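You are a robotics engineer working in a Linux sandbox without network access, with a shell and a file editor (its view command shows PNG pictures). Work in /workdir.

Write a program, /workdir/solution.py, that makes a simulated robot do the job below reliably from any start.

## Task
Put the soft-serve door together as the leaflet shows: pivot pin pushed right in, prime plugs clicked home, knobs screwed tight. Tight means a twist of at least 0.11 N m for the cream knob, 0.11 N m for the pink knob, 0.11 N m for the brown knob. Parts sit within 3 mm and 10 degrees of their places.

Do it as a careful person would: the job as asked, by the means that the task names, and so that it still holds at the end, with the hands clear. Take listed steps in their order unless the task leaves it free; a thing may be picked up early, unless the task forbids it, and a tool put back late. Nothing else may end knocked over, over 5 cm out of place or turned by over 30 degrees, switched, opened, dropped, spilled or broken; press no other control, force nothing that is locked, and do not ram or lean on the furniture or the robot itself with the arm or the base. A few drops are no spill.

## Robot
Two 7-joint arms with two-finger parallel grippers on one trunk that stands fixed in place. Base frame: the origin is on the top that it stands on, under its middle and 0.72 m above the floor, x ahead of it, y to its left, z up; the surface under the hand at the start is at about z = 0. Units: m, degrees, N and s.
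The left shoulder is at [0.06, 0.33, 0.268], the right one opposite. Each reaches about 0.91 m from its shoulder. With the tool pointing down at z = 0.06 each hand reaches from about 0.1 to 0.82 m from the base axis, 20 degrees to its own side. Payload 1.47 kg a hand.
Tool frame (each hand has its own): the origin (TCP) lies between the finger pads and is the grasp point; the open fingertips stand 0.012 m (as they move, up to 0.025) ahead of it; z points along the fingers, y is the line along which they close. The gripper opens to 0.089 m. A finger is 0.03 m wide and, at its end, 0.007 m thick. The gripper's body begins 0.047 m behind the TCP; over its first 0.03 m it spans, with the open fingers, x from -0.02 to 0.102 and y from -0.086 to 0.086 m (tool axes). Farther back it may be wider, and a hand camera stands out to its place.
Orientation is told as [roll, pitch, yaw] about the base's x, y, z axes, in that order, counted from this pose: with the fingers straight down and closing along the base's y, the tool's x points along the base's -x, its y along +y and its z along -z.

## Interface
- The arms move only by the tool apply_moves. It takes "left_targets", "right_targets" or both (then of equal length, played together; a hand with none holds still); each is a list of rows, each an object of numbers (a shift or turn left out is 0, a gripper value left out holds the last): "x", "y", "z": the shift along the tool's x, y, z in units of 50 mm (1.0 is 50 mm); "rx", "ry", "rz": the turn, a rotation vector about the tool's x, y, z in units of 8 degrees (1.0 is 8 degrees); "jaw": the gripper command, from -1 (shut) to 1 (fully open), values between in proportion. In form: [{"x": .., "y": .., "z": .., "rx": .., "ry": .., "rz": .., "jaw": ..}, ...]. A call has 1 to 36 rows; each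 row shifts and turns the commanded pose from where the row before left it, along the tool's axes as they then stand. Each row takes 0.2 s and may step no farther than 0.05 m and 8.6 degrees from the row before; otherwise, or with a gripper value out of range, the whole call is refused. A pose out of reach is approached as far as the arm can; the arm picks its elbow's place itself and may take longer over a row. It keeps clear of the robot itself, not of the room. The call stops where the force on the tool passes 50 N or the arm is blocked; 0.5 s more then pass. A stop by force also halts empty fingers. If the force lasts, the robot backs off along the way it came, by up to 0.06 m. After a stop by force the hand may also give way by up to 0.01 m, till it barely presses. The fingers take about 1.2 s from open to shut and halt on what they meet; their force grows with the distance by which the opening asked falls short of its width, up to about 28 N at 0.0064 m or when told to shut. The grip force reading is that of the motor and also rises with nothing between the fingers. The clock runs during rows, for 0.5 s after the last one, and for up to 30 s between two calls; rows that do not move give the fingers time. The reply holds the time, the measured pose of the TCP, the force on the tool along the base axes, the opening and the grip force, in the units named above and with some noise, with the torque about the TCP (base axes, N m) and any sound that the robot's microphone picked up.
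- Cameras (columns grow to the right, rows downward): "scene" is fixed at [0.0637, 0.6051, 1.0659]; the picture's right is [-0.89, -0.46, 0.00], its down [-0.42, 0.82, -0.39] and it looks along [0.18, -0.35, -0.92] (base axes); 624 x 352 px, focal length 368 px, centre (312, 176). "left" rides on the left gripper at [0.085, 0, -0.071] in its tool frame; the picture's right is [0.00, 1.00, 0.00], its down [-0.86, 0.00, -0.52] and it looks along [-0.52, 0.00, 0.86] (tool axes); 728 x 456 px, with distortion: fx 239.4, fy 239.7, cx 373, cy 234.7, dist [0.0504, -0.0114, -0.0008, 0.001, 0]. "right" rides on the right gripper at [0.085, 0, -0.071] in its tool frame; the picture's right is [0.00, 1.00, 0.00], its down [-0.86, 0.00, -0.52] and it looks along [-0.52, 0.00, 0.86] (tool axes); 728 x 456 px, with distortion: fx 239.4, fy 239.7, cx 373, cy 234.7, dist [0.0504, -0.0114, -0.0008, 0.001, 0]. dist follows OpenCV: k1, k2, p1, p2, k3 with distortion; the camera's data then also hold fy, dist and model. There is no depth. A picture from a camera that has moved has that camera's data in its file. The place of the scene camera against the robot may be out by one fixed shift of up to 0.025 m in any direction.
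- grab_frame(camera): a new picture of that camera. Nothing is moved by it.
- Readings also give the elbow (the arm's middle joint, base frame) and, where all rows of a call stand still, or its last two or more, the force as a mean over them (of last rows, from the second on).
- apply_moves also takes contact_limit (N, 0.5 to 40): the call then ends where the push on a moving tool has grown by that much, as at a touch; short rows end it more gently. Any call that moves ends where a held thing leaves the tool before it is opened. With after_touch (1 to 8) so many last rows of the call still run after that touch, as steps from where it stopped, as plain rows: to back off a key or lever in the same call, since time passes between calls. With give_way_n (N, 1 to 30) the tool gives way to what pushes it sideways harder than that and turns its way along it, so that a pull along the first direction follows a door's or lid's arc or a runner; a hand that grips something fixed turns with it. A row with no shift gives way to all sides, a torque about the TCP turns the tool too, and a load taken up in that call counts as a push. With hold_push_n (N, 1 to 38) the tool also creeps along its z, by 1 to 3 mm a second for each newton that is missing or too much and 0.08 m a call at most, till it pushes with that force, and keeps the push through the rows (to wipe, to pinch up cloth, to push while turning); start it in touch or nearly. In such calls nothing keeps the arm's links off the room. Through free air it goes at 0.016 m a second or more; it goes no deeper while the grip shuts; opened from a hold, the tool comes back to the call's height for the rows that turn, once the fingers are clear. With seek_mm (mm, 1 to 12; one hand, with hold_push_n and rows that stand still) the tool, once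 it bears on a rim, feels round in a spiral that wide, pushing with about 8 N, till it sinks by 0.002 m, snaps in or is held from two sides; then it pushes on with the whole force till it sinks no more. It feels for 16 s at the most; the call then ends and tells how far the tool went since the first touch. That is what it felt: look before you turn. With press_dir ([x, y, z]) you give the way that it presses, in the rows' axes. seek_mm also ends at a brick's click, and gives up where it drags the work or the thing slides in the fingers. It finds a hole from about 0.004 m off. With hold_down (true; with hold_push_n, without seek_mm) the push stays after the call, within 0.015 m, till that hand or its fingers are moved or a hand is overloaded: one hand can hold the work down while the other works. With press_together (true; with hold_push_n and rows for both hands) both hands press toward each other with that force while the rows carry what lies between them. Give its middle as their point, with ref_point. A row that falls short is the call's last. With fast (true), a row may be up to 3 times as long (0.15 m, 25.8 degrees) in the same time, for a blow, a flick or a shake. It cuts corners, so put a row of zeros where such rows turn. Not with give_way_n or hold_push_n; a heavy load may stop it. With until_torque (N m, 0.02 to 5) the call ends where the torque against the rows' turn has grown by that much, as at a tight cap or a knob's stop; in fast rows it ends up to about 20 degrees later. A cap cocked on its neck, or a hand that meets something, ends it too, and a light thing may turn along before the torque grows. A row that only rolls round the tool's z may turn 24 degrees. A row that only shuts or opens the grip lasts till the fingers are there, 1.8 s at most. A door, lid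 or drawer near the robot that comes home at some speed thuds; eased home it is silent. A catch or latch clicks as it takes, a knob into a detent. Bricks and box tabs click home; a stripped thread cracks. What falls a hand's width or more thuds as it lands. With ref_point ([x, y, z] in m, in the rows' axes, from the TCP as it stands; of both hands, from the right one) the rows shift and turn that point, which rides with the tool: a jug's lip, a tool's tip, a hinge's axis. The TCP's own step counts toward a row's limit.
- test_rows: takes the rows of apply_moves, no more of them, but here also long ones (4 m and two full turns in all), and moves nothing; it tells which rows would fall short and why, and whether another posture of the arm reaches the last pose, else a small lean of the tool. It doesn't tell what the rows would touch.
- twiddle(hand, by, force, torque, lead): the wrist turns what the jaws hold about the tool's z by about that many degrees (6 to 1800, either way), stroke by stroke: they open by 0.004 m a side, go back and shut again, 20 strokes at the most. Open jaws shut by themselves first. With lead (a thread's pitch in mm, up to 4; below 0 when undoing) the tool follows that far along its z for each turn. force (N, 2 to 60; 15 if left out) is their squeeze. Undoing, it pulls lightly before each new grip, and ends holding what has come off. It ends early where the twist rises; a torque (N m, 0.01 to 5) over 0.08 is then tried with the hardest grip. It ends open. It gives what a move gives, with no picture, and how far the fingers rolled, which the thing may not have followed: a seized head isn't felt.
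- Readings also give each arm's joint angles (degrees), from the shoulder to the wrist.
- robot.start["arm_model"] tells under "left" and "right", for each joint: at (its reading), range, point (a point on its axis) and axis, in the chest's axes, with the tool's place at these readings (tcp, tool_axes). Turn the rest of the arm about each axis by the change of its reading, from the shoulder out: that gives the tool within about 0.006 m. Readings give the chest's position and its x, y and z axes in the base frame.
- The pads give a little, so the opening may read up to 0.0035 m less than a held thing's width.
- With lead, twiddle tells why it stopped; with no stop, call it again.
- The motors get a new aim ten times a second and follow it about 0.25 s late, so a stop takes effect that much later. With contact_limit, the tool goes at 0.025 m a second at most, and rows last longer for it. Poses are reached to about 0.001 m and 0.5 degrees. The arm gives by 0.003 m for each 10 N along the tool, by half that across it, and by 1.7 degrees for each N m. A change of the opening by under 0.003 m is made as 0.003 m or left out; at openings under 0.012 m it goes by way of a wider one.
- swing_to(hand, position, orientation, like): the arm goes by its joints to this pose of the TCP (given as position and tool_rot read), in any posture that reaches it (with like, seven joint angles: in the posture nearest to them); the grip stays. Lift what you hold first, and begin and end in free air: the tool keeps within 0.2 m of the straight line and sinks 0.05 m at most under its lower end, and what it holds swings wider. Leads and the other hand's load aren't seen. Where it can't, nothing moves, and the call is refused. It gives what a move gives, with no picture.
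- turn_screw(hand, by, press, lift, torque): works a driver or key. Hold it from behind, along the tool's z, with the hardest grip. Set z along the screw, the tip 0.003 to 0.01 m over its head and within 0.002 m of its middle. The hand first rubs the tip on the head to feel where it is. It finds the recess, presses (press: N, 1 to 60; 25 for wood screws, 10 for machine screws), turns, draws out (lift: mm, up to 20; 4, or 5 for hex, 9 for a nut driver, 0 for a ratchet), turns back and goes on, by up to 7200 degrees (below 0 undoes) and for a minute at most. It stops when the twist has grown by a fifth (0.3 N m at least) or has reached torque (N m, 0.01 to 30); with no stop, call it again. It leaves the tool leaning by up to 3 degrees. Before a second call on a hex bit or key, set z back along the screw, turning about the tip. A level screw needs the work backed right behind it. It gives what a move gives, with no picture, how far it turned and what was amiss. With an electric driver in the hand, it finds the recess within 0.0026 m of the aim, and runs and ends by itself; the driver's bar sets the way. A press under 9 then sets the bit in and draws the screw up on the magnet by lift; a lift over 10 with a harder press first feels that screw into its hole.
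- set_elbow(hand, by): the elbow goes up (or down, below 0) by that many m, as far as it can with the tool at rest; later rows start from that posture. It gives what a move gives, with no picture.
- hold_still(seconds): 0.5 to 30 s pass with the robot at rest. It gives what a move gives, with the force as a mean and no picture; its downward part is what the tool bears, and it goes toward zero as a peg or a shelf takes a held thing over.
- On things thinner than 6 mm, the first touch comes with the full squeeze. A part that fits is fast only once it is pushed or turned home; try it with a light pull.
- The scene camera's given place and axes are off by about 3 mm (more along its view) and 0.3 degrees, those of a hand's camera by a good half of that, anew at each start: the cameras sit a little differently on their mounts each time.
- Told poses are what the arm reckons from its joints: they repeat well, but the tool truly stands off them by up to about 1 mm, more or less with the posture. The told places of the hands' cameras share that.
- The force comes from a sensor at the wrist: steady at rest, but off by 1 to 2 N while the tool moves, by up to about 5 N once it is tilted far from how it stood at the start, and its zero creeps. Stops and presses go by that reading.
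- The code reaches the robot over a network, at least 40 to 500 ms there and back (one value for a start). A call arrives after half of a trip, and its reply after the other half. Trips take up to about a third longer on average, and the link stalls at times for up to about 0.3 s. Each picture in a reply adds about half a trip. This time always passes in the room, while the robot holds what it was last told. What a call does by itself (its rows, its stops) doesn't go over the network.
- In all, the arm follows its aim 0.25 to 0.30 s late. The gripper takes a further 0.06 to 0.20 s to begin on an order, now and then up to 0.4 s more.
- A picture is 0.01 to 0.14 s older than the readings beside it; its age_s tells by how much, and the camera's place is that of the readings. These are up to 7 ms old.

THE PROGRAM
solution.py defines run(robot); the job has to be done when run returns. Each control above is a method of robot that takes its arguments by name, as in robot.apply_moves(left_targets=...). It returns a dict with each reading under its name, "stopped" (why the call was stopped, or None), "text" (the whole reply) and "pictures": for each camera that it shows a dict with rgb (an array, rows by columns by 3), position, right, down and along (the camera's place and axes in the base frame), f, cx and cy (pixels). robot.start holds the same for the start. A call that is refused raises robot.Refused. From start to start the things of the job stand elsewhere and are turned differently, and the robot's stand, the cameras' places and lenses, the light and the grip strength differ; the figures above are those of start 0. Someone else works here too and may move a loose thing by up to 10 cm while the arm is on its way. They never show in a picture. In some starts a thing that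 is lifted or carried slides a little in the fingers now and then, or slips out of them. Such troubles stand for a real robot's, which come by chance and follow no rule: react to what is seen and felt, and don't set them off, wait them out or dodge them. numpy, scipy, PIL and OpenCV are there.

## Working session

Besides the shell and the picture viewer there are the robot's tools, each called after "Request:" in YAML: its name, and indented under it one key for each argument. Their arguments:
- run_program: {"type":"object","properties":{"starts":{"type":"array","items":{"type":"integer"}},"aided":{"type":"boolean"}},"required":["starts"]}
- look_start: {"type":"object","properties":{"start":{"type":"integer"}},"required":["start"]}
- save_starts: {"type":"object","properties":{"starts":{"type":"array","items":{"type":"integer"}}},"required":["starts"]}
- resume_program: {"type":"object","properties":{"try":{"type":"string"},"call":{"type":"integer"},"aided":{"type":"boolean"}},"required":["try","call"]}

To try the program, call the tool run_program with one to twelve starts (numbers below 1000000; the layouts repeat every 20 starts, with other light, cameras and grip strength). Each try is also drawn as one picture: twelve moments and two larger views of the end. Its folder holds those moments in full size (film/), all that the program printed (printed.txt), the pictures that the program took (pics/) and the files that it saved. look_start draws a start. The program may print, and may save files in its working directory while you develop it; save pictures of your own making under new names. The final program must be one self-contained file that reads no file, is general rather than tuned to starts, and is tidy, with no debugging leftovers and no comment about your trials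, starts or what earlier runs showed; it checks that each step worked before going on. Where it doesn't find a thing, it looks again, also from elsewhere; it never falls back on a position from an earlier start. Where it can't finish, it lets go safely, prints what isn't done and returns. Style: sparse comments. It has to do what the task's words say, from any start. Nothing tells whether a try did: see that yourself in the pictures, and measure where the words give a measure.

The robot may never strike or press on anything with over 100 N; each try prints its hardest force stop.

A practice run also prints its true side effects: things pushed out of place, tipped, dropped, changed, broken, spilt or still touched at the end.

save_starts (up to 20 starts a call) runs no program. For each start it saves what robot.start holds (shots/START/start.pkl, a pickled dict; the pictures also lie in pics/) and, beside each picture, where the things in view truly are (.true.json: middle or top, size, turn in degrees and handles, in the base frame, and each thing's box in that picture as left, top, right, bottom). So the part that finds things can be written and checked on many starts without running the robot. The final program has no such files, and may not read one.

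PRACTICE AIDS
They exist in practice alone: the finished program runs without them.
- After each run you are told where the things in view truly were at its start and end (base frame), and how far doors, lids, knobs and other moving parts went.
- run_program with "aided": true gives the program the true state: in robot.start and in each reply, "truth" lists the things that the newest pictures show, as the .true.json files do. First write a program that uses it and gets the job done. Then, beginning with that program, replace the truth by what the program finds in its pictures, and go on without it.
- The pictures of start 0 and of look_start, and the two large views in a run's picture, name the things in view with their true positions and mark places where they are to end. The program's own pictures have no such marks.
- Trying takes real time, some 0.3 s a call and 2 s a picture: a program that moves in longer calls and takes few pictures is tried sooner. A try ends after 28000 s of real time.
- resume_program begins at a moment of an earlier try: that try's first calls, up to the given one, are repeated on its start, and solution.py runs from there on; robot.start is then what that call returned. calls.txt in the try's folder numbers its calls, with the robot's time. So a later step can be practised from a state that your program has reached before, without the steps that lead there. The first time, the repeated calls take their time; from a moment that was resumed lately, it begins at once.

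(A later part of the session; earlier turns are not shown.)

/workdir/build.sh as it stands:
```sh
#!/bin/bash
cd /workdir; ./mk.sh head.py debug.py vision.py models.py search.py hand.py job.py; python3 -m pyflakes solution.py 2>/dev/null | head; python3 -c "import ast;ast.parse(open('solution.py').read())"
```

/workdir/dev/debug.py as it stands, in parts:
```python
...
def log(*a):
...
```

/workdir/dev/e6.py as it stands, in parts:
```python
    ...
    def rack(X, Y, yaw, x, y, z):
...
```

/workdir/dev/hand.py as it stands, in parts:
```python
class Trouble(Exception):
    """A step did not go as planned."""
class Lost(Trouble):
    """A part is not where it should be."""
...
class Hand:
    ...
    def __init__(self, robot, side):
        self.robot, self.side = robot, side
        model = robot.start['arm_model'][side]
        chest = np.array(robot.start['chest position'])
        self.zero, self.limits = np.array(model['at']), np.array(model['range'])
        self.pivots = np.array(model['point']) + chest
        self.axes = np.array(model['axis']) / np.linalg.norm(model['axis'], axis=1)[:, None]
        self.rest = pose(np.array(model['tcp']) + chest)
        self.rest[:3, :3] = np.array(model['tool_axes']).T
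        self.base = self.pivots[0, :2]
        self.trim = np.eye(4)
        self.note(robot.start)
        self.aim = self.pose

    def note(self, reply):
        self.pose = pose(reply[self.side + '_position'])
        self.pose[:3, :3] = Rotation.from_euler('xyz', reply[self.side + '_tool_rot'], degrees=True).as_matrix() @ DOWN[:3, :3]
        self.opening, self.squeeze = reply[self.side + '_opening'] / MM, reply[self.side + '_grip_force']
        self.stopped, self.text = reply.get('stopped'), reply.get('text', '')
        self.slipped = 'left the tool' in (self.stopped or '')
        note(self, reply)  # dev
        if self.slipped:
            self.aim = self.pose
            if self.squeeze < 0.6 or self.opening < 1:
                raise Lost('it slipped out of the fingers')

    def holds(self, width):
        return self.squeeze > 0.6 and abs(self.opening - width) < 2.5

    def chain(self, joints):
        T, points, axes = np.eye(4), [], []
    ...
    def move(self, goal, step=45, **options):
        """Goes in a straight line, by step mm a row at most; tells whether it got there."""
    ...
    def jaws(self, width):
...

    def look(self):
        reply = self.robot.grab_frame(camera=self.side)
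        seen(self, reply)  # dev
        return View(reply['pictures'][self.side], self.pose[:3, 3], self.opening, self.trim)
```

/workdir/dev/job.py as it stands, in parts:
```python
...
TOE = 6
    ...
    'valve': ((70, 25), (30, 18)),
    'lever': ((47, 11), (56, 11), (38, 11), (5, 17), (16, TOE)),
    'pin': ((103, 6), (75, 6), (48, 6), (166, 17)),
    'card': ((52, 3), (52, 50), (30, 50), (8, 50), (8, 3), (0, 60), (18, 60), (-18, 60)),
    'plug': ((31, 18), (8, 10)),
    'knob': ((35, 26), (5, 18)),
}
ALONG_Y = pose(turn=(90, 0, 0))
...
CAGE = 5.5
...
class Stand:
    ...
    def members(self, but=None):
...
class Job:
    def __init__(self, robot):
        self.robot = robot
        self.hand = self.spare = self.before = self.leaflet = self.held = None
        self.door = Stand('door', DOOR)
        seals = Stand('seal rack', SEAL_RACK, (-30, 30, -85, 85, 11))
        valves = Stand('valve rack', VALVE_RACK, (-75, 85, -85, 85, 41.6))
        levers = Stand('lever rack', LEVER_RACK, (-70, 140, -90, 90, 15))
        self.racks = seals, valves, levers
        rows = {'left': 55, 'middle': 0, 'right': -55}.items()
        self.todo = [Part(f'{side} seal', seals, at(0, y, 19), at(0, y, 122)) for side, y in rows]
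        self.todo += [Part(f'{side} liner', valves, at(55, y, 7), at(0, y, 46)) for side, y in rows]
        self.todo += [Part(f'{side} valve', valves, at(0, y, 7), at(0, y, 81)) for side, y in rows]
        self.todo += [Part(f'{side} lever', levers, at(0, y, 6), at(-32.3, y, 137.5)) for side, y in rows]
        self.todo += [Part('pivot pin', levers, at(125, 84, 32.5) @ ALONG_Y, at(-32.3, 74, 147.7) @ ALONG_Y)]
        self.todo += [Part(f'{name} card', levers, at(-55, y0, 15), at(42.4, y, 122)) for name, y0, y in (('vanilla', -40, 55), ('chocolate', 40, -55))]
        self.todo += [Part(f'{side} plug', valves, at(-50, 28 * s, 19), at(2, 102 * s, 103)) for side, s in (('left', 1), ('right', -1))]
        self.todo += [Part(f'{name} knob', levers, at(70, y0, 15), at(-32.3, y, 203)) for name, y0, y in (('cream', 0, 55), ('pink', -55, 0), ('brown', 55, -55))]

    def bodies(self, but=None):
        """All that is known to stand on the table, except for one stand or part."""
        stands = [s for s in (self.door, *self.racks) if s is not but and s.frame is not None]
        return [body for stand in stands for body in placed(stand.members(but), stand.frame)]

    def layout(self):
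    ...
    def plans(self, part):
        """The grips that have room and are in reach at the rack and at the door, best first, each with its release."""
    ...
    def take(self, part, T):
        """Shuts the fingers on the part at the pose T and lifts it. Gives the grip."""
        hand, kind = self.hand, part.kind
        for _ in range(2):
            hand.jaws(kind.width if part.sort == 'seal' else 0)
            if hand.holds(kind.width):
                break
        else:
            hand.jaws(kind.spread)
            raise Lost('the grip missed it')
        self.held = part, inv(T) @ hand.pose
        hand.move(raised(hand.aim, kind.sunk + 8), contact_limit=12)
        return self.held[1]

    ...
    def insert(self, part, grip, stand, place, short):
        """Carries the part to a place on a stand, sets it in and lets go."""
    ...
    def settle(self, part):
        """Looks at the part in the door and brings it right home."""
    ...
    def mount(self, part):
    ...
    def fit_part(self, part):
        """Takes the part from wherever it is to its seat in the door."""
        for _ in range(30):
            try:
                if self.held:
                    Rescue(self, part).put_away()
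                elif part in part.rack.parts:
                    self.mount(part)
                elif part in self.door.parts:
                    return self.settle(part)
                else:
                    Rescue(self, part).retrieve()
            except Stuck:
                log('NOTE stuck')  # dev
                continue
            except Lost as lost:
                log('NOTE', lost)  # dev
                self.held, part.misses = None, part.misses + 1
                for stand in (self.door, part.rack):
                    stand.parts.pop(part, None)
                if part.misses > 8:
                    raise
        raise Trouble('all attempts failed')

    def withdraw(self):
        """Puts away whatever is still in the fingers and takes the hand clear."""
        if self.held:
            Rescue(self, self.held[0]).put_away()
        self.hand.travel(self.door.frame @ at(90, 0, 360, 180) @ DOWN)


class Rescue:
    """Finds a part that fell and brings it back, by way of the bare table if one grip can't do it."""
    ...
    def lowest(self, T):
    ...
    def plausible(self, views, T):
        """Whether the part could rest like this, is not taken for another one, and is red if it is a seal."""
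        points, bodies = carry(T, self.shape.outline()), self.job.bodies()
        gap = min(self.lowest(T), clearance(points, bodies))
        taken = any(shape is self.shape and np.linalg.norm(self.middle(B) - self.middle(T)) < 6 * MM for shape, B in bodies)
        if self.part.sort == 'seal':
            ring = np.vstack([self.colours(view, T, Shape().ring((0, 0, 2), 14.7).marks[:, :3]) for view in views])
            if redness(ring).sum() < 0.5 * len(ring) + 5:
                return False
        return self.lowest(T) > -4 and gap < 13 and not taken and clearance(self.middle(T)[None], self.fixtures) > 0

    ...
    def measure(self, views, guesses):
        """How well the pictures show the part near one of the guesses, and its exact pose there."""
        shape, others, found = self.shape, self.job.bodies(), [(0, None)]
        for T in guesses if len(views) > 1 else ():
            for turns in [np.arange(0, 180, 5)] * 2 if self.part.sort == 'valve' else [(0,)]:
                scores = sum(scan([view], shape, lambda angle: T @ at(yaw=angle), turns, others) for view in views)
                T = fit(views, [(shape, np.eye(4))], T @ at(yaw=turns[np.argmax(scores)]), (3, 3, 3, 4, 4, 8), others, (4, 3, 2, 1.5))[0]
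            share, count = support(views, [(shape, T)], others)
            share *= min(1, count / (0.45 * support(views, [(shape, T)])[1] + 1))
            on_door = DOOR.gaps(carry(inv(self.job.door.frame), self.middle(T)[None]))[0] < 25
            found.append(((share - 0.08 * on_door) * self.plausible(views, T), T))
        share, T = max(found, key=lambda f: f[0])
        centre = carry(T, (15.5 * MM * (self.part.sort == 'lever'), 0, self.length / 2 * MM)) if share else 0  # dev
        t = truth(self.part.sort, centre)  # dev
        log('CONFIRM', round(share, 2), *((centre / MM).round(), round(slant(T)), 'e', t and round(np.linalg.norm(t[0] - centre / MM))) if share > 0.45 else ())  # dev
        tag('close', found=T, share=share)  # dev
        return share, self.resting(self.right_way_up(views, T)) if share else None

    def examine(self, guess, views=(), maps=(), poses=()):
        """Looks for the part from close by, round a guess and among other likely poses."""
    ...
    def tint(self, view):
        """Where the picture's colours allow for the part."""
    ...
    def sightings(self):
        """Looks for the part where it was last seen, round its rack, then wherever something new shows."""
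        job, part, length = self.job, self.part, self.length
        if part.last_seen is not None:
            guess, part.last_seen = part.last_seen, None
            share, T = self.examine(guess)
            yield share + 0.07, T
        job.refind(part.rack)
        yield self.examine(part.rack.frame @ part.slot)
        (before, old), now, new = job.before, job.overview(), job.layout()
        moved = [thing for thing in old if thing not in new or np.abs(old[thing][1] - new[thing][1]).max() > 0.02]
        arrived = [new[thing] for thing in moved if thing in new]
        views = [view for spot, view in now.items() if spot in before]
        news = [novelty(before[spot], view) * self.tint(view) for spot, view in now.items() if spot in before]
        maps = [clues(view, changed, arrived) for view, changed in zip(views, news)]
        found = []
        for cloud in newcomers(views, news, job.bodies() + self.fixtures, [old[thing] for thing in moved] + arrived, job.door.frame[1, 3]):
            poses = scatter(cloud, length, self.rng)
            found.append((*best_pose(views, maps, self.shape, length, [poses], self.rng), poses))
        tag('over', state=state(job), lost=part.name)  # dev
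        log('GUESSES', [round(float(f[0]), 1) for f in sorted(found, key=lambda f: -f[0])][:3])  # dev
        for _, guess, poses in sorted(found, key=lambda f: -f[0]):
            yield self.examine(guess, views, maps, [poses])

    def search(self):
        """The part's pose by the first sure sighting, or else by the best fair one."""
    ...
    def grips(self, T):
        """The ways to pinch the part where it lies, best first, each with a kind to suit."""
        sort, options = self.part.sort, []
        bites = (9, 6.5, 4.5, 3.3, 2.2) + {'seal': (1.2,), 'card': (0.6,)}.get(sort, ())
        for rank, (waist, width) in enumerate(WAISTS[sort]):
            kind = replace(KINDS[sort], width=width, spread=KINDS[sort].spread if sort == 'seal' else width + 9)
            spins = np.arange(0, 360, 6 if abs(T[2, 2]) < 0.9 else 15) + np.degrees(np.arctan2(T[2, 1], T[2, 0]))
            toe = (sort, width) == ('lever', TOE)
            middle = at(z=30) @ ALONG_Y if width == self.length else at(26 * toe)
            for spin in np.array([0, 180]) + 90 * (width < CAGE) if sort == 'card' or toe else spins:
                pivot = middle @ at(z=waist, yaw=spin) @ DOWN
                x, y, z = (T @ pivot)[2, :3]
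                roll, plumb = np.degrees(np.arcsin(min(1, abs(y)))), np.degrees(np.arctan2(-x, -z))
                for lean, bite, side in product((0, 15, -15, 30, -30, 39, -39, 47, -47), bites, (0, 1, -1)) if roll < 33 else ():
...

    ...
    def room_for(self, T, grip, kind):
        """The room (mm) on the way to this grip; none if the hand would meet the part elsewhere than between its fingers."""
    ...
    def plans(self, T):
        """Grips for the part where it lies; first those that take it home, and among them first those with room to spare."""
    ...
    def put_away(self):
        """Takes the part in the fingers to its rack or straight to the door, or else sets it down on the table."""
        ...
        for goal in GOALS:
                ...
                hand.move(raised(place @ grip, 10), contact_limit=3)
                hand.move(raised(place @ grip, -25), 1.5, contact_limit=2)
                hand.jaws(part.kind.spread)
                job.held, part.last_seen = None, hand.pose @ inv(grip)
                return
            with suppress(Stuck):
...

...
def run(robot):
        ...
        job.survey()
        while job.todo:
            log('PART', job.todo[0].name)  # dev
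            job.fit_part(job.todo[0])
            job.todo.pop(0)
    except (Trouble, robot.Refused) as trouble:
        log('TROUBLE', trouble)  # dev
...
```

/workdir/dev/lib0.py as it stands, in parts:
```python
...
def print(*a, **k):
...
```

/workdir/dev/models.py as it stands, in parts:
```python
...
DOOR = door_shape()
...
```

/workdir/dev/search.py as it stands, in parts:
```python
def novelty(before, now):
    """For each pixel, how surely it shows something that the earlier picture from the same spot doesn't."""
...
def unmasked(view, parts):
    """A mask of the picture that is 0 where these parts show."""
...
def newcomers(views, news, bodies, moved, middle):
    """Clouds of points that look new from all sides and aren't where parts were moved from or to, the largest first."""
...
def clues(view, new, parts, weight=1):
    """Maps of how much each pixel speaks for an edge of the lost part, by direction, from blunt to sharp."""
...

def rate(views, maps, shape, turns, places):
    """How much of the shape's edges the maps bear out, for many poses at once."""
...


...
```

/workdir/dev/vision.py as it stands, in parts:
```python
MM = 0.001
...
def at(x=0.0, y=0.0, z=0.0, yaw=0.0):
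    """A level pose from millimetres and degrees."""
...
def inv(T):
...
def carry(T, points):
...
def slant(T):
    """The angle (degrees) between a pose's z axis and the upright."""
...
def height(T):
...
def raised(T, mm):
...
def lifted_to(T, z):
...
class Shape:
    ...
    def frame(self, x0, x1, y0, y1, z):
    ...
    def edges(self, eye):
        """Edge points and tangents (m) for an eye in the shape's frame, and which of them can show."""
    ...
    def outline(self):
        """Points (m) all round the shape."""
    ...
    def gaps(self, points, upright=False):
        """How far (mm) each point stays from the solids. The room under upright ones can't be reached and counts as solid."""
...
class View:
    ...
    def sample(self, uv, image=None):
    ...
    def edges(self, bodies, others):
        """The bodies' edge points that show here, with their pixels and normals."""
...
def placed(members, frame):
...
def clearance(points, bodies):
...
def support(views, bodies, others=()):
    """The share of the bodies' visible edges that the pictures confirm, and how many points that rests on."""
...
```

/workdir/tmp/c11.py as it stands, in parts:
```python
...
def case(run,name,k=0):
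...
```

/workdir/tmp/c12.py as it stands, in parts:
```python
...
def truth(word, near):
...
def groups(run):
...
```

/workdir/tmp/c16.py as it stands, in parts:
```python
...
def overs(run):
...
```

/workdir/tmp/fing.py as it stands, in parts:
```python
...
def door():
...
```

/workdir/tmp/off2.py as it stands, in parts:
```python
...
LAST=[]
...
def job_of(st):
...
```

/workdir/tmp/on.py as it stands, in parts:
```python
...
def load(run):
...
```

```bash
cd /workdir; grep -m2 'passed its limit' runs/052_start21/log.txt | cut -c1-420; grep -rhoE 'stopped[^|]*' runs/05*/log.txt | cut -c1-90 | sed -E 's/[0-9.]+/N/g' | sort | uniq -c | sort -rn | head -20; cat tmp/mc.py | head -50; cat tmp/c16.py | head -30
```

```text
2647     move<rise [ 273.4  304.4  151.5    0.2  -38.6 -179.8] w 62.0 27.2 F [-0.9, -0.4, 0.1] q [  4  -9   0 142   3  86   3] stopped in row 2 (left hand): the force on the tool passed its limit at 51 N (the readings are from after the stop); the commanded pose is now the measured one
2648     swing<travel<<genexpr> [277.  304.8 150.3   1.9 -38.7 173. ] w 62.7 27.5 F [3.5, 0.5, 0.0] q [  5  -8   1 141   1  86  -1] stopped (left hand): the force on the tool passed its limit at 72 N (the readings are from after the stop); the commanded pose is now the measured one
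    147 stopped in row N (left hand): CONTACT
     91 stopped in row N (right hand): CONTACT
     38 stopped in row N (left hand): it sank and bears again, or is held from two sides; the comm
     27 stopped: the twist at the wrist rose to the torque asked for
     23 stopped in row N (right hand): it sank and bears again, or is held from two sides; the com
     11 stopped in row N (left hand): the force on the tool passed its limit at N N (the readings
     11 stopped (left hand): the force on the tool passed its limit at N N (the readings are from
      3 stopped in row N (left hand): the held thing left the tool; the commanded pose is now the 
      1 stopped in row N (right hand): the held thing left the tool; the commanded pose is now the
      1 stopped (right hand): the held thing left the tool; the commanded pose is now the measured
      1 stopped (left hand): the held thing left the tool; the commanded pose is now the measured 
import sys
exec(open('/workdir/tmp/off2.py').read())
rng=np.random.default_rng(int(sys.argv[2]))
sts=[]
for run in ('044_start112','044_start122','044_start113','047_start68','046_start112'):
    sts.append(next(r['state'] for r in pickle.load(open(f'/workdir/runs/{run}/rec.pkl','rb')) if 'state' in r)['frames'])
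def rest(job,part):
    sh=part.kind.shape; P=sh.outline(); L=part.kind.length
    c=(part.rack.frame@part.slot@at(z=L/2))[:2,3]
    tilt=dict(seal=0,liner=93.5,valve=93.5,lever=90,pin=92.2,card=90,plug=100,knob=97)[part.sort]
    tilt=180-tilt if tilt else 0
    for _ in range(400):
        roll=rng.choice((90,-90,0)) if part.sort=='lever' else 0
        T=at(yaw=rng.uniform(0,360))@pose(turn=-tilt*Y)@at(z=-L/2,yaw=roll)
        T=pose((*(c+rng.normal(0,.04,2)),0))@T
        low=carry(T,P)[:,2].min()/MM-2*(part.sort=='seal')
        for z in (0,part.rack.plate[4]):
            U=raised(T,z-low+.3); pts=carry(U,P)
            g=[s.gaps(carry(inv(B),pts),True).min() for s,B in job.bodies()]
            if min(g)>0 and (z==0 or part.rack.shape.gaps(carry(inv(part.rack.frame),raised(U@at(z=L/2),-25)[None,:3,3]),True)[0]==0): return raised(U,-.3),z
for idx in eval(sys.argv[1]):
    out=[]
    for k in range(int(sys.argv[3])):
        job=job_of(dict(frames=sts[k%5],where={}))
        for i,p in enumerate(job.todo):
            if i<idx: job.door.parts[p]=p.seat
            if i>idx: p.rack.parts[p]=p.slot
        part=job.todo[idx]; T,z=rest(job,part); t=time.time(); LAST.clear()
        plan=next(Rescue(job,part).plans(T),None)
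        if not plan:
            res=Rescue(job,part); U=inv(part.rack.frame)@T
            print('   ',part.name,carry(U,[(0,0,0),(0,0,part.kind.length*MM)]).ravel()*1000,U[:3,0],flat(part.rack.frame),round(max(res.room_for(T,*g) for g in res.grips(T)),1))
        out.append(f"{'R' if z else 'T'}{LAST[-1][1][0]+str(int(LAST[-1][2]))+'w'+str(LAST[-1][3]) if plan else '!!'}({time.time()-t:.0f})")
    print(part.name,' '.join(out),flush=True)
exec(open('/workdir/tmp/c12.py').read().split("if __name__")[0])
def overs(run):
    R_=load(run); S=[];cur={}
    for r in R_:
        if r['tag']=='over':
            if r['spot'] in cur: S.append(cur); cur={}
            cur[r['spot']]=r
    S.append(cur); return R_,S
def setup(run,name,k=0):
    R_,S=overs(run); s=[s for s in S if any(r.get('lost')==name for r in s.values())][k]
    st=next(r['state'] for r in s.values() if 'state' in r); job=job_of(st)
    j0=job_of(dict(frames=st['frames'],where={})); old={}
    for t in (job.door,*job.racks): old[t]=(t.shape,t.frame)
    for p in job.todo: old[p]=(p.kind.shape,p.rack.frame@p.slot)
    job.before={k:view(r) for k,r in S[0].items()},old
    job.leaflet=job.find_leaflet(list(job.before[0].values()))
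    now={k:view(r) for k,r in s.items()}; job.overview=lambda:now; job.refind=lambda r:None
    return job,job.named[name],[t for r in s.values() for t in r['truth'] or []]
def state(j): pass
if __name__=='__main__' and sys.argv[0].endswith('c16.py'):
  for run,name in (('051_start14','pivot pin'),('051_start45','chocolate card'),('051_start48','middle valve'),('051_start48','pivot pin'),('051_start21','left valve'),('051_start51','middle lever'),('051_start48','right plug'),('051_start43','left lever'),('051_start51','right lever')):
    job,part,TR=setup(run,name); res=Rescue(job,part)
    print(run,name,sorted({tuple((np.array(t['centre'])*1000).round().astype(int).tolist()) for t in TR if part.sort in t['name']}))
    nc=newcomers
    def newcomers(*a):
        c=nc(*a); print('  clouds',[(len(x),*(x.mean(0)*1000).round().astype(int).tolist()) for x in c]); return c
    res.examine=lambda g,*a: print((res.middle(g)*1000).round(),end=' ') if a else None
    list(res.sightings()); print('  ',LAST[-1]); newcomers=nc
```

```bash
cd /workdir; cp dev/job.py dev/job_v6.py; cp dev/hand.py dev/hand_v6.py; python3 - <<'E'
import re
s=open('dev/job.py').read()
s=s.replace("""    'lever': ((47, 11), (56, 11), (38, 11), (5, 17), (16, TOE)),""","""    'lever': ((47, 11), (56, 11), (38, 11), (5, 17), (16, TOE), (0, 71)),""")
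s=s.replace("""    'plug': ((31, 18), (8, 10)),
    'knob': ((35, 26), (5, 18)),""","""    'plug': ((31, 18), (8, 10), (0, 40)),
    'knob': ((35, 26), (5, 18), (0, 48)),""")
s=s.replace("""            toe = (sort, width) == ('lever', TOE)
            middle = at(z=30) @ ALONG_Y if width == self.length else at(26 * toe)
            for spin in np.array([0, 180]) + 90 * (width < CAGE) if sort == 'card' or toe else spins:""","""            toe, ends = (sort, width) == ('lever', TOE), width == self.length
            middle = at(z=width / 2) @ ALONG_Y if ends else at(26 * toe)
            for spin in np.array([0, 180]) + 90 * (width < CAGE) if sort == 'card' or toe or ends else spins:""")
s=s.replace("""        hand.move(raised(hand.aim, kind.sunk + 8), contact_limit=12)
        return self.held[1]""","""        if not hand.move(raised(hand.aim, kind.sunk + 8), contact_limit=12) and hand.stopped:
            hand.jaws(kind.spread)
            part.blocked.append(T @ self.held[1])
            raise Lost('it does not come up')
        return self.held[1]""")
open('dev/job.py','w').write(s)
E
cat > tmp/c19.py <<'E'
exec(open('/workdir/tmp/c11.py').read().split("if __name__")[0])
for run,name in (('052_start30',None),('051_start51',None)):
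    R_=load(run); name=[r for r in R_ if r['tag']=='trouble'][0]['part']
    job,part,res,T=case(run,name,-1); U=inv(part.rack.frame)@T
    print(run,name,carry(U,[(0,0,0),(0,0,part.kind.length*MM)]).ravel()*1000,U[:3,0],[p.name for p in part.rack.parts])
    t=time.time()
    for g,k in islice(res.plans(T),2): print(LAST[-1])
    G=res.grips(T)
    for w in sorted({k.width for g,k in G}): print(w,round(max(res.room_for(T,g,k) for g,k in G if k.width==w),1),end='; ')
    print(round(time.time()-t))
E
python3 tmp/c19.py
```

```text
052_start30 left lever [-26.3  36.8  25.4 -33.1 -33.7  20.6] [ 1.  -0.1 -0. ] ['middle lever', 'right lever', 'pivot pin', 'vanilla card', 'chocolate card', 'cream knob', 'pink knob', 'brown knob']
('PLAN', 'lie', 1, 71, array([236., -64.,  35.,  -4.,  -0., 149.]), array([-11. ,  -4.5]))
('PLAN', 'lie', 1, 71, array([236., -64.,  35.,   4.,   0., -31.]), array([11. , -4.5]))
11 1.0; 17 0.9; 71 2.1; 4
051_start51 right lever [ 84.4  49.4  25.  114.5 -14.8  20.8] [-0.9 -0.4  0. ] ['pivot pin', 'vanilla card', 'chocolate card', 'cream knob', 'pink knob', 'brown knob']
11 1.0; 17 1.0; 71 0.6; 7
```

```bash
cd /workdir; python3 - <<'E'
s=open('dev/search.py').read()
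s=s.replace('''def rate(views, maps''','''def evidence(views, shape, T, bodies):
    """The share of a shape's edges that the pictures confirm; those that run along known edges tell little."""
    hits = []
    for view in views:
        (_, uv, normal), (_, known, across) = view.edges([(shape, T)], bodies), view.edges(bodies, [(shape, T)])
        offset = uv[:, None] - known
        shared = (np.abs((offset * across).sum(2)) < 2) & (np.linalg.norm(offset, axis=2) < 7) & (np.abs(normal @ across.T) > 0.95)
        hits.extend(np.where(shared.any(1), 0.3, view.hits(uv, normal)))
    return sum(hits) / max(len(hits), 0.45 * support(views, [(shape, T)])[1] + 1)


def newness(views, news, shape, T, bodies, moved):
    """The share of a shape's edges that lie where the pictures show something new."""
    signs = []
    for view, new in zip(views, news):
        uv = view.edges([(shape, T)], bodies)[1]
        if len(uv):
            signs.extend(view.sample(uv, new)[view.sample(uv, unmasked(view, moved)) > 0])
    return (sum(signs) + 10) / (len(signs) + 20)


def rate(views, maps''')
open('dev/search.py','w').write(s)

s=open('dev/job.py').read()
s=s.replace('''            share, count = support(views, [(shape, T)], others)
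            share *= min(1, count / (0.45 * support(views, [(shape, T)])[1] + 1))
            on_door = DOOR.gaps(carry(inv(self.job.door.frame), self.middle(T)[None]))[0] < 25
            found.append(((share - 0.08 * on_door) * self.plausible(views, T), T))''','''            on_door = DOOR.gaps(carry(inv(self.job.door.frame), self.middle(T)[None]))[0] < 25
            found.append((self.plausible(views, T) and evidence(views, shape, T, others) - 0.08 * on_door, T))''')
s=s.replace('''        """Whether the part could rest like this, is not taken for another one, and is red if it is a seal."""
        points, bodies = carry(T, self.shape.outline()), self.job.bodies()
        gap = min(self.lowest(T), clearance(points, bodies))
''','''        """Whether the part could rest like this, is not taken for another one, and is red if it is a seal."""
        points, bodies = carry(T, self.shape.outline()), self.job.bodies()
        gap = min(self.lowest(T), clearance(points, bodies))
        buried = np.any([shape.gaps(carry(inv(B), points + Z * 2 * MM)) == 0 for shape, B in bodies], 0).mean()
        if buried > 0.22 and slant(T) > 35:
            return False
''')
s=s.replace('''        for cloud in newcomers(views, news, job.bodies() + self.fixtures, [old[thing] for thing in moved] + arrived, job.door.frame[1, 3]):''','''        for cloud in newcomers(views, news, job.bodies() + self.fixtures, changed, job.door.frame[1, 3]):''')
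s=s.replace('''        maps = [clues(view, changed, arrived) for view, changed in zip(views, news)]
        found = []''','''        maps = [clues(view, signs, arrived) for view, signs in zip(views, news)]
        changed, found = [old[thing] for thing in moved] + arrived, []''')
s=s.replace('''            yield self.examine(guess, views, maps, [poses])
''','''            share, T = self.examine(guess, views, maps, [poses])
            log('NEW', round(newness(views, news, self.shape, T, job.bodies(), changed), 2)) if share > 0.38 else 0  # dev
            yield share and share + 0.3 * (newness(views, news, self.shape, T, job.bodies(), changed) - 0.5), T
''')
s=s.replace('''        log('CONFIRM', round(share, 2), *((centre / MM).round(), round(slant(T)), 'e', t and round(np.linalg.norm(t[0] - centre / MM))) if share > 0.45 else ())  # dev''','''        log('CONFIRM', round(float(share), 2), *((centre / MM).round(), round(slant(T)), 'e', t and round(np.linalg.norm(t[0] - centre / MM))) if share > 0.38 else ())  # dev''')
open('dev/job.py','w').write(s)
E
cat > tmp/c20.py <<'E'
exec(open('/workdir/tmp/c16.py').read().split("if __name__=='__main__' and sys.argv[0].endswith('c16.py')")[0])
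out=[]
for run in sys.argv[2:]:
    run=run.split('/')[-1]; R_,S=overs(run); B={k:view(r) for k,r in S[0].items()}; cache={}
    for g in groups(run):
        r=g[-1]
        if r.get('share',0)<.38 or r.get('found') is None: continue
        T=r['found']; job=job_of(r['state']); part=job.named[r['part']]; res=Rescue(job,part); V=[view(x) for x in g]
        TR=[t for x in g for t in x['truth'] or []]; c=carry(T,(15.5*MM*(part.sort=='lever'),0,res.length/2*MM)); t=truth(part.sort,c)
        e=np.linalg.norm(t[0]-c*1000) if t else 999
        bodies=job.bodies(); on_door=DOOR.gaps(carry(inv(job.door.frame), res.middle(T)[None]))[0] < 25
        sh=res.plausible(V,T) and evidence(V,res.shape,T,bodies)-.08*on_door
        s=min((s for s in S[1:] if any(x.get('lost')==r['part'] for x in s.values())),key=lambda s:abs(list(s.values())[-1]['clock']+60-r['clock']),default=None)
        nov=.5
        if s and 0<r['clock']-list(s.values())[-1]['clock']<190:
            if id(s) not in cache: cache={id(s):[(v,novelty(B[k],v)*res.tint(v)) for k,x in s.items() if k in B for v in [view(x)]]}
            moved=[(p.kind.shape,job.door.frame@Tp) for p,Tp in job.door.parts.items()]+[(p.kind.shape,p.rack.frame@p.slot) for p in job.todo if p not in p.rack.parts]
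            nov=newness(*zip(*cache[id(s)]),res.shape,T,bodies,moved)
        out.append((run[-6:],r['part'],round(e),r['share'],float(sh),nov,sh and sh+.3*(nov-.5),slant(T)))
pickle.dump(out,open(sys.argv[1],'wb'))
E
(python3 tmp/c20.py tmp/s1.pkl runs/051_* > /dev/null &  python3 tmp/c20.py tmp/s2.pkl runs/052_*; wait)
cat > tmp/c21.py <<'E'
import pickle,numpy as np
o=pickle.load(open('/workdir/tmp/s1.pkl','rb'))+pickle.load(open('/workdir/tmp/s2.pkl','rb'))
f=lambda x:f"{x[1].split()[-1][:3]} s{x[3]:.2f} n{x[5]:.2f} ={x[6]:.2f} t{x[7]:.0f}"
T=[x for x in o if x[2]<=4]; F=[x for x in o if x[2]>4 and not(x[2]>300 and x[3]>.7 and 'card' not in x[1])and not('plug' in x[1] and '48' in x[0] and x[3]>.6)]
print(len(T),len(F)); print('TRUE low',' | '.join(f(x) for x in sorted(T,key=lambda x:x[6])[:16]))
print('FALSE',' | '.join(f(x)+f' e{x[2]}' for x in sorted(F,key=lambda x:-x[6])[:24]))
E
python3 tmp/c21.py
```

```text
119 80
TRUE low car s0.90 n0.50 =0.00 t180 | lin s0.45 n0.50 =0.45 t86 | lin s0.53 n0.50 =0.53 t85 | lev s0.55 n0.50 =0.55 t94 | lin s0.44 n0.90 =0.56 t86 | lin s0.44 n0.90 =0.56 t85 | lev s0.57 n0.50 =0.57 t93 | pin s0.69 n0.10 =0.57 t88 | lin s0.48 n0.83 =0.58 t86 | lin s0.48 n0.82 =0.58 t86 | lev s0.66 n0.22 =0.58 t94 | lin s0.45 n0.94 =0.58 t87 | lin s0.46 n0.93 =0.59 t86 | lin s0.46 n0.93 =0.59 t86 | lin s0.46 n0.93 =0.59 t86 | lin s0.47 n0.90 =0.59 t87
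FALSE plu s0.66 n0.94 =0.79 t11 e999 | plu s0.64 n0.97 =0.78 t12 e999 | plu s0.65 n0.93 =0.78 t14 e999 | plu s0.64 n0.94 =0.77 t13 e999 | plu s0.55 n0.92 =0.68 t83 e999 | plu s0.54 n0.95 =0.67 t84 e999 | car s0.68 n0.50 =0.62 t91 e253 | lev s0.50 n0.68 =0.56 t21 e9 | plu s0.45 n0.83 =0.55 t51 e999 | plu s0.47 n0.77 =0.55 t72 e999 | lev s0.52 n0.50 =0.53 t23 e9 | lev s0.52 n0.50 =0.52 t20 e9 | lev s0.42 n0.73 =0.47 t31 e34 | lev s0.46 n0.50 =0.46 t17 e6 | lev s0.40 n0.74 =0.46 t30 e35 | car s0.46 n0.50 =0.46 t88 e172 | plu s0.43 n0.92 =0.44 t87 e999 | car s0.47 n0.50 =0.43 t106 e256 | car s0.42 n0.50 =0.42 t67 e359 | lev s0.42 n0.50 =0.42 t86 e12 | car s0.45 n0.50 =0.41 t91 e209 | car s0.45 n0.50 =0.40 t90 e549 | car s0.63 n0.50 =0.40 t85 e140 | car s0.45 n0.50 =0.40 t91 e550
```

```bash
cd /workdir; python3 - <<'E'
s=open('dev/job.py').read()
s=s.replace("if buried > 0.22 and slant(T) > 35:","if buried > 0.22 and abs(T[2, 2]) < 0.82:")
s=s.replace('''        self.hand = self.spare = self.before = self.leaflet = self.held = None
''','''        self.hand = self.spare = self.before = self.leaflet = self.held = None
        self.loose = {}
''')
s=s.replace('''        return [body for stand in stands for body in placed(stand.members(but), stand.frame)]
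''','''        loose = [(part.kind.shape, T) for part, T in self.loose.items()]
        return [body for stand in stands for body in placed(stand.members(but), stand.frame)] + loose
''')
s=s.replace('''        """Takes the part from wherever it is to its seat in the door."""
        for _ in range(30):
            try:
                if self.held:
                    Rescue(self, part).put_away()
                elif part in part.rack.parts:
                    self.mount(part)
                elif part in self.door.parts:
                    return self.settle(part)
                else:''','''        """Takes the part from wherever it is to its seat in the door, unless it lies where it can't be gripped."""
        self.loose.pop(part, None)
        for _ in range(30):
            try:
                if self.held:
                    Rescue(self, part).put_away()
                elif part in part.rack.parts:
                    self.mount(part)
                elif part in self.door.parts:
                    return self.settle(part)
                elif part in self.loose:
                    return
                else:''')
s=s.replace('''    def withdraw(self):
        """Puts away whatever is still in the fingers and takes the hand clear."""
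        if self.held:
            Rescue(self, self.held[0]).put_away()
        self.hand.travel''','''    def assemble(self):
        """Fits the parts in the leaflet's order. One that is hemmed in waits for the others of its sort."""
        while self.todo:
            part = self.todo[0]
            log('PART', part.name)  # dev
            self.fit_part(part)
            self.todo.remove(part)
            if part in self.loose:
                self.todo.insert(sum(other.sort == part.sort for other in self.todo), part)

    def withdraw(self):
        """Puts away whatever is still in the fingers and takes the hand clear."""
        with suppress(Trouble):
            if self.held:
                Rescue(self, self.held[0]).put_away()
        if self.held:
            self.hand.set_down(0, self.held[0].kind.spread)
        self.hand.travel''')
s=s.replace('''                hand.move(raised(place @ grip, -25), 1.5, contact_limit=2)
                hand.jaws(part.kind.spread)
''','''                hand.set_down(height(place @ grip) - 25, part.kind.spread)
''')
s=s.replace('''        part.last_seen = None
        raise Lost('it lies where the fingers cannot take it')''','''        part.last_seen, self.job.loose[part] = None, T
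        raise Lost('it lies where the fingers cannot take it')''')
s=s.replace('''        while job.todo:
            log('PART', job.todo[0].name)  # dev
            job.fit_part(job.todo[0])
            job.todo.pop(0)
''','''        job.assemble()
''')
open('dev/job.py','w').write(s)
s=open('dev/hand.py').read()
s=s.replace('''        self.trim = np.eye(4)
        self.note''','''        self.trim, self.knocks = np.eye(4), 0
        self.note''')
s=s.replace('''                raise Lost('it slipped out of the fingers')
''','''                raise Lost('it slipped out of the fingers')
        if 'passed its limit' in (self.stopped or ''):
            self.aim, self.knocks = self.pose, self.knocks + 1
            if self.knocks > 3:
                raise Trouble('the arm keeps running into something')
''')
s=s.replace('''    def look(self):''','''    def set_down(self, lowest, opening):
        """Lowers what the fingers hold till it bears on something, and lets go."""
        self.move(lifted_to(self.aim, lowest), 1.5, contact_limit=2)
        self.jaws(opening)

    def look(self):''')
open('dev/hand.py','w').write(s)
E
grep -n "def fit_part" -A32 dev/job.py | head -40; ./build.sh
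```

```text
571:    def fit_part(self, part):
572-        """Takes the part from wherever it is to its seat in the door, unless it lies where it can't be gripped."""
573-        self.loose.pop(part, None)
574-        for _ in range(30):
575-            try:
576-                if self.held:
577-                    Rescue(self, part).put_away()
578-                elif part in part.rack.parts:
579-                    self.mount(part)
580-                elif part in self.door.parts:
581-                    return self.settle(part)
582-                elif part in self.loose:
583-                    return
584-                else:
585-                    Rescue(self, part).retrieve()
586-            except Stuck:
587-                log('NOTE stuck')  # dev
588-                continue
589-            except Lost as lost:
590-                log('NOTE', lost)  # dev
591-                self.held, part.misses = None, part.misses + 1
592-                for stand in (self.door, part.rack):
593-                    stand.parts.pop(part, None)
594-                if part.misses > 8:
595-                    raise
596-        raise Trouble('all attempts failed')
597-
598-    def assemble(self):
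599-        """Fits the parts in the leaflet's order. One that is hemmed in waits for the others of its sort."""
600-        while self.todo:
601-            part = self.todo[0]
602-            log('PART', part.name)  # dev
603-            self.fit_part(part)
```

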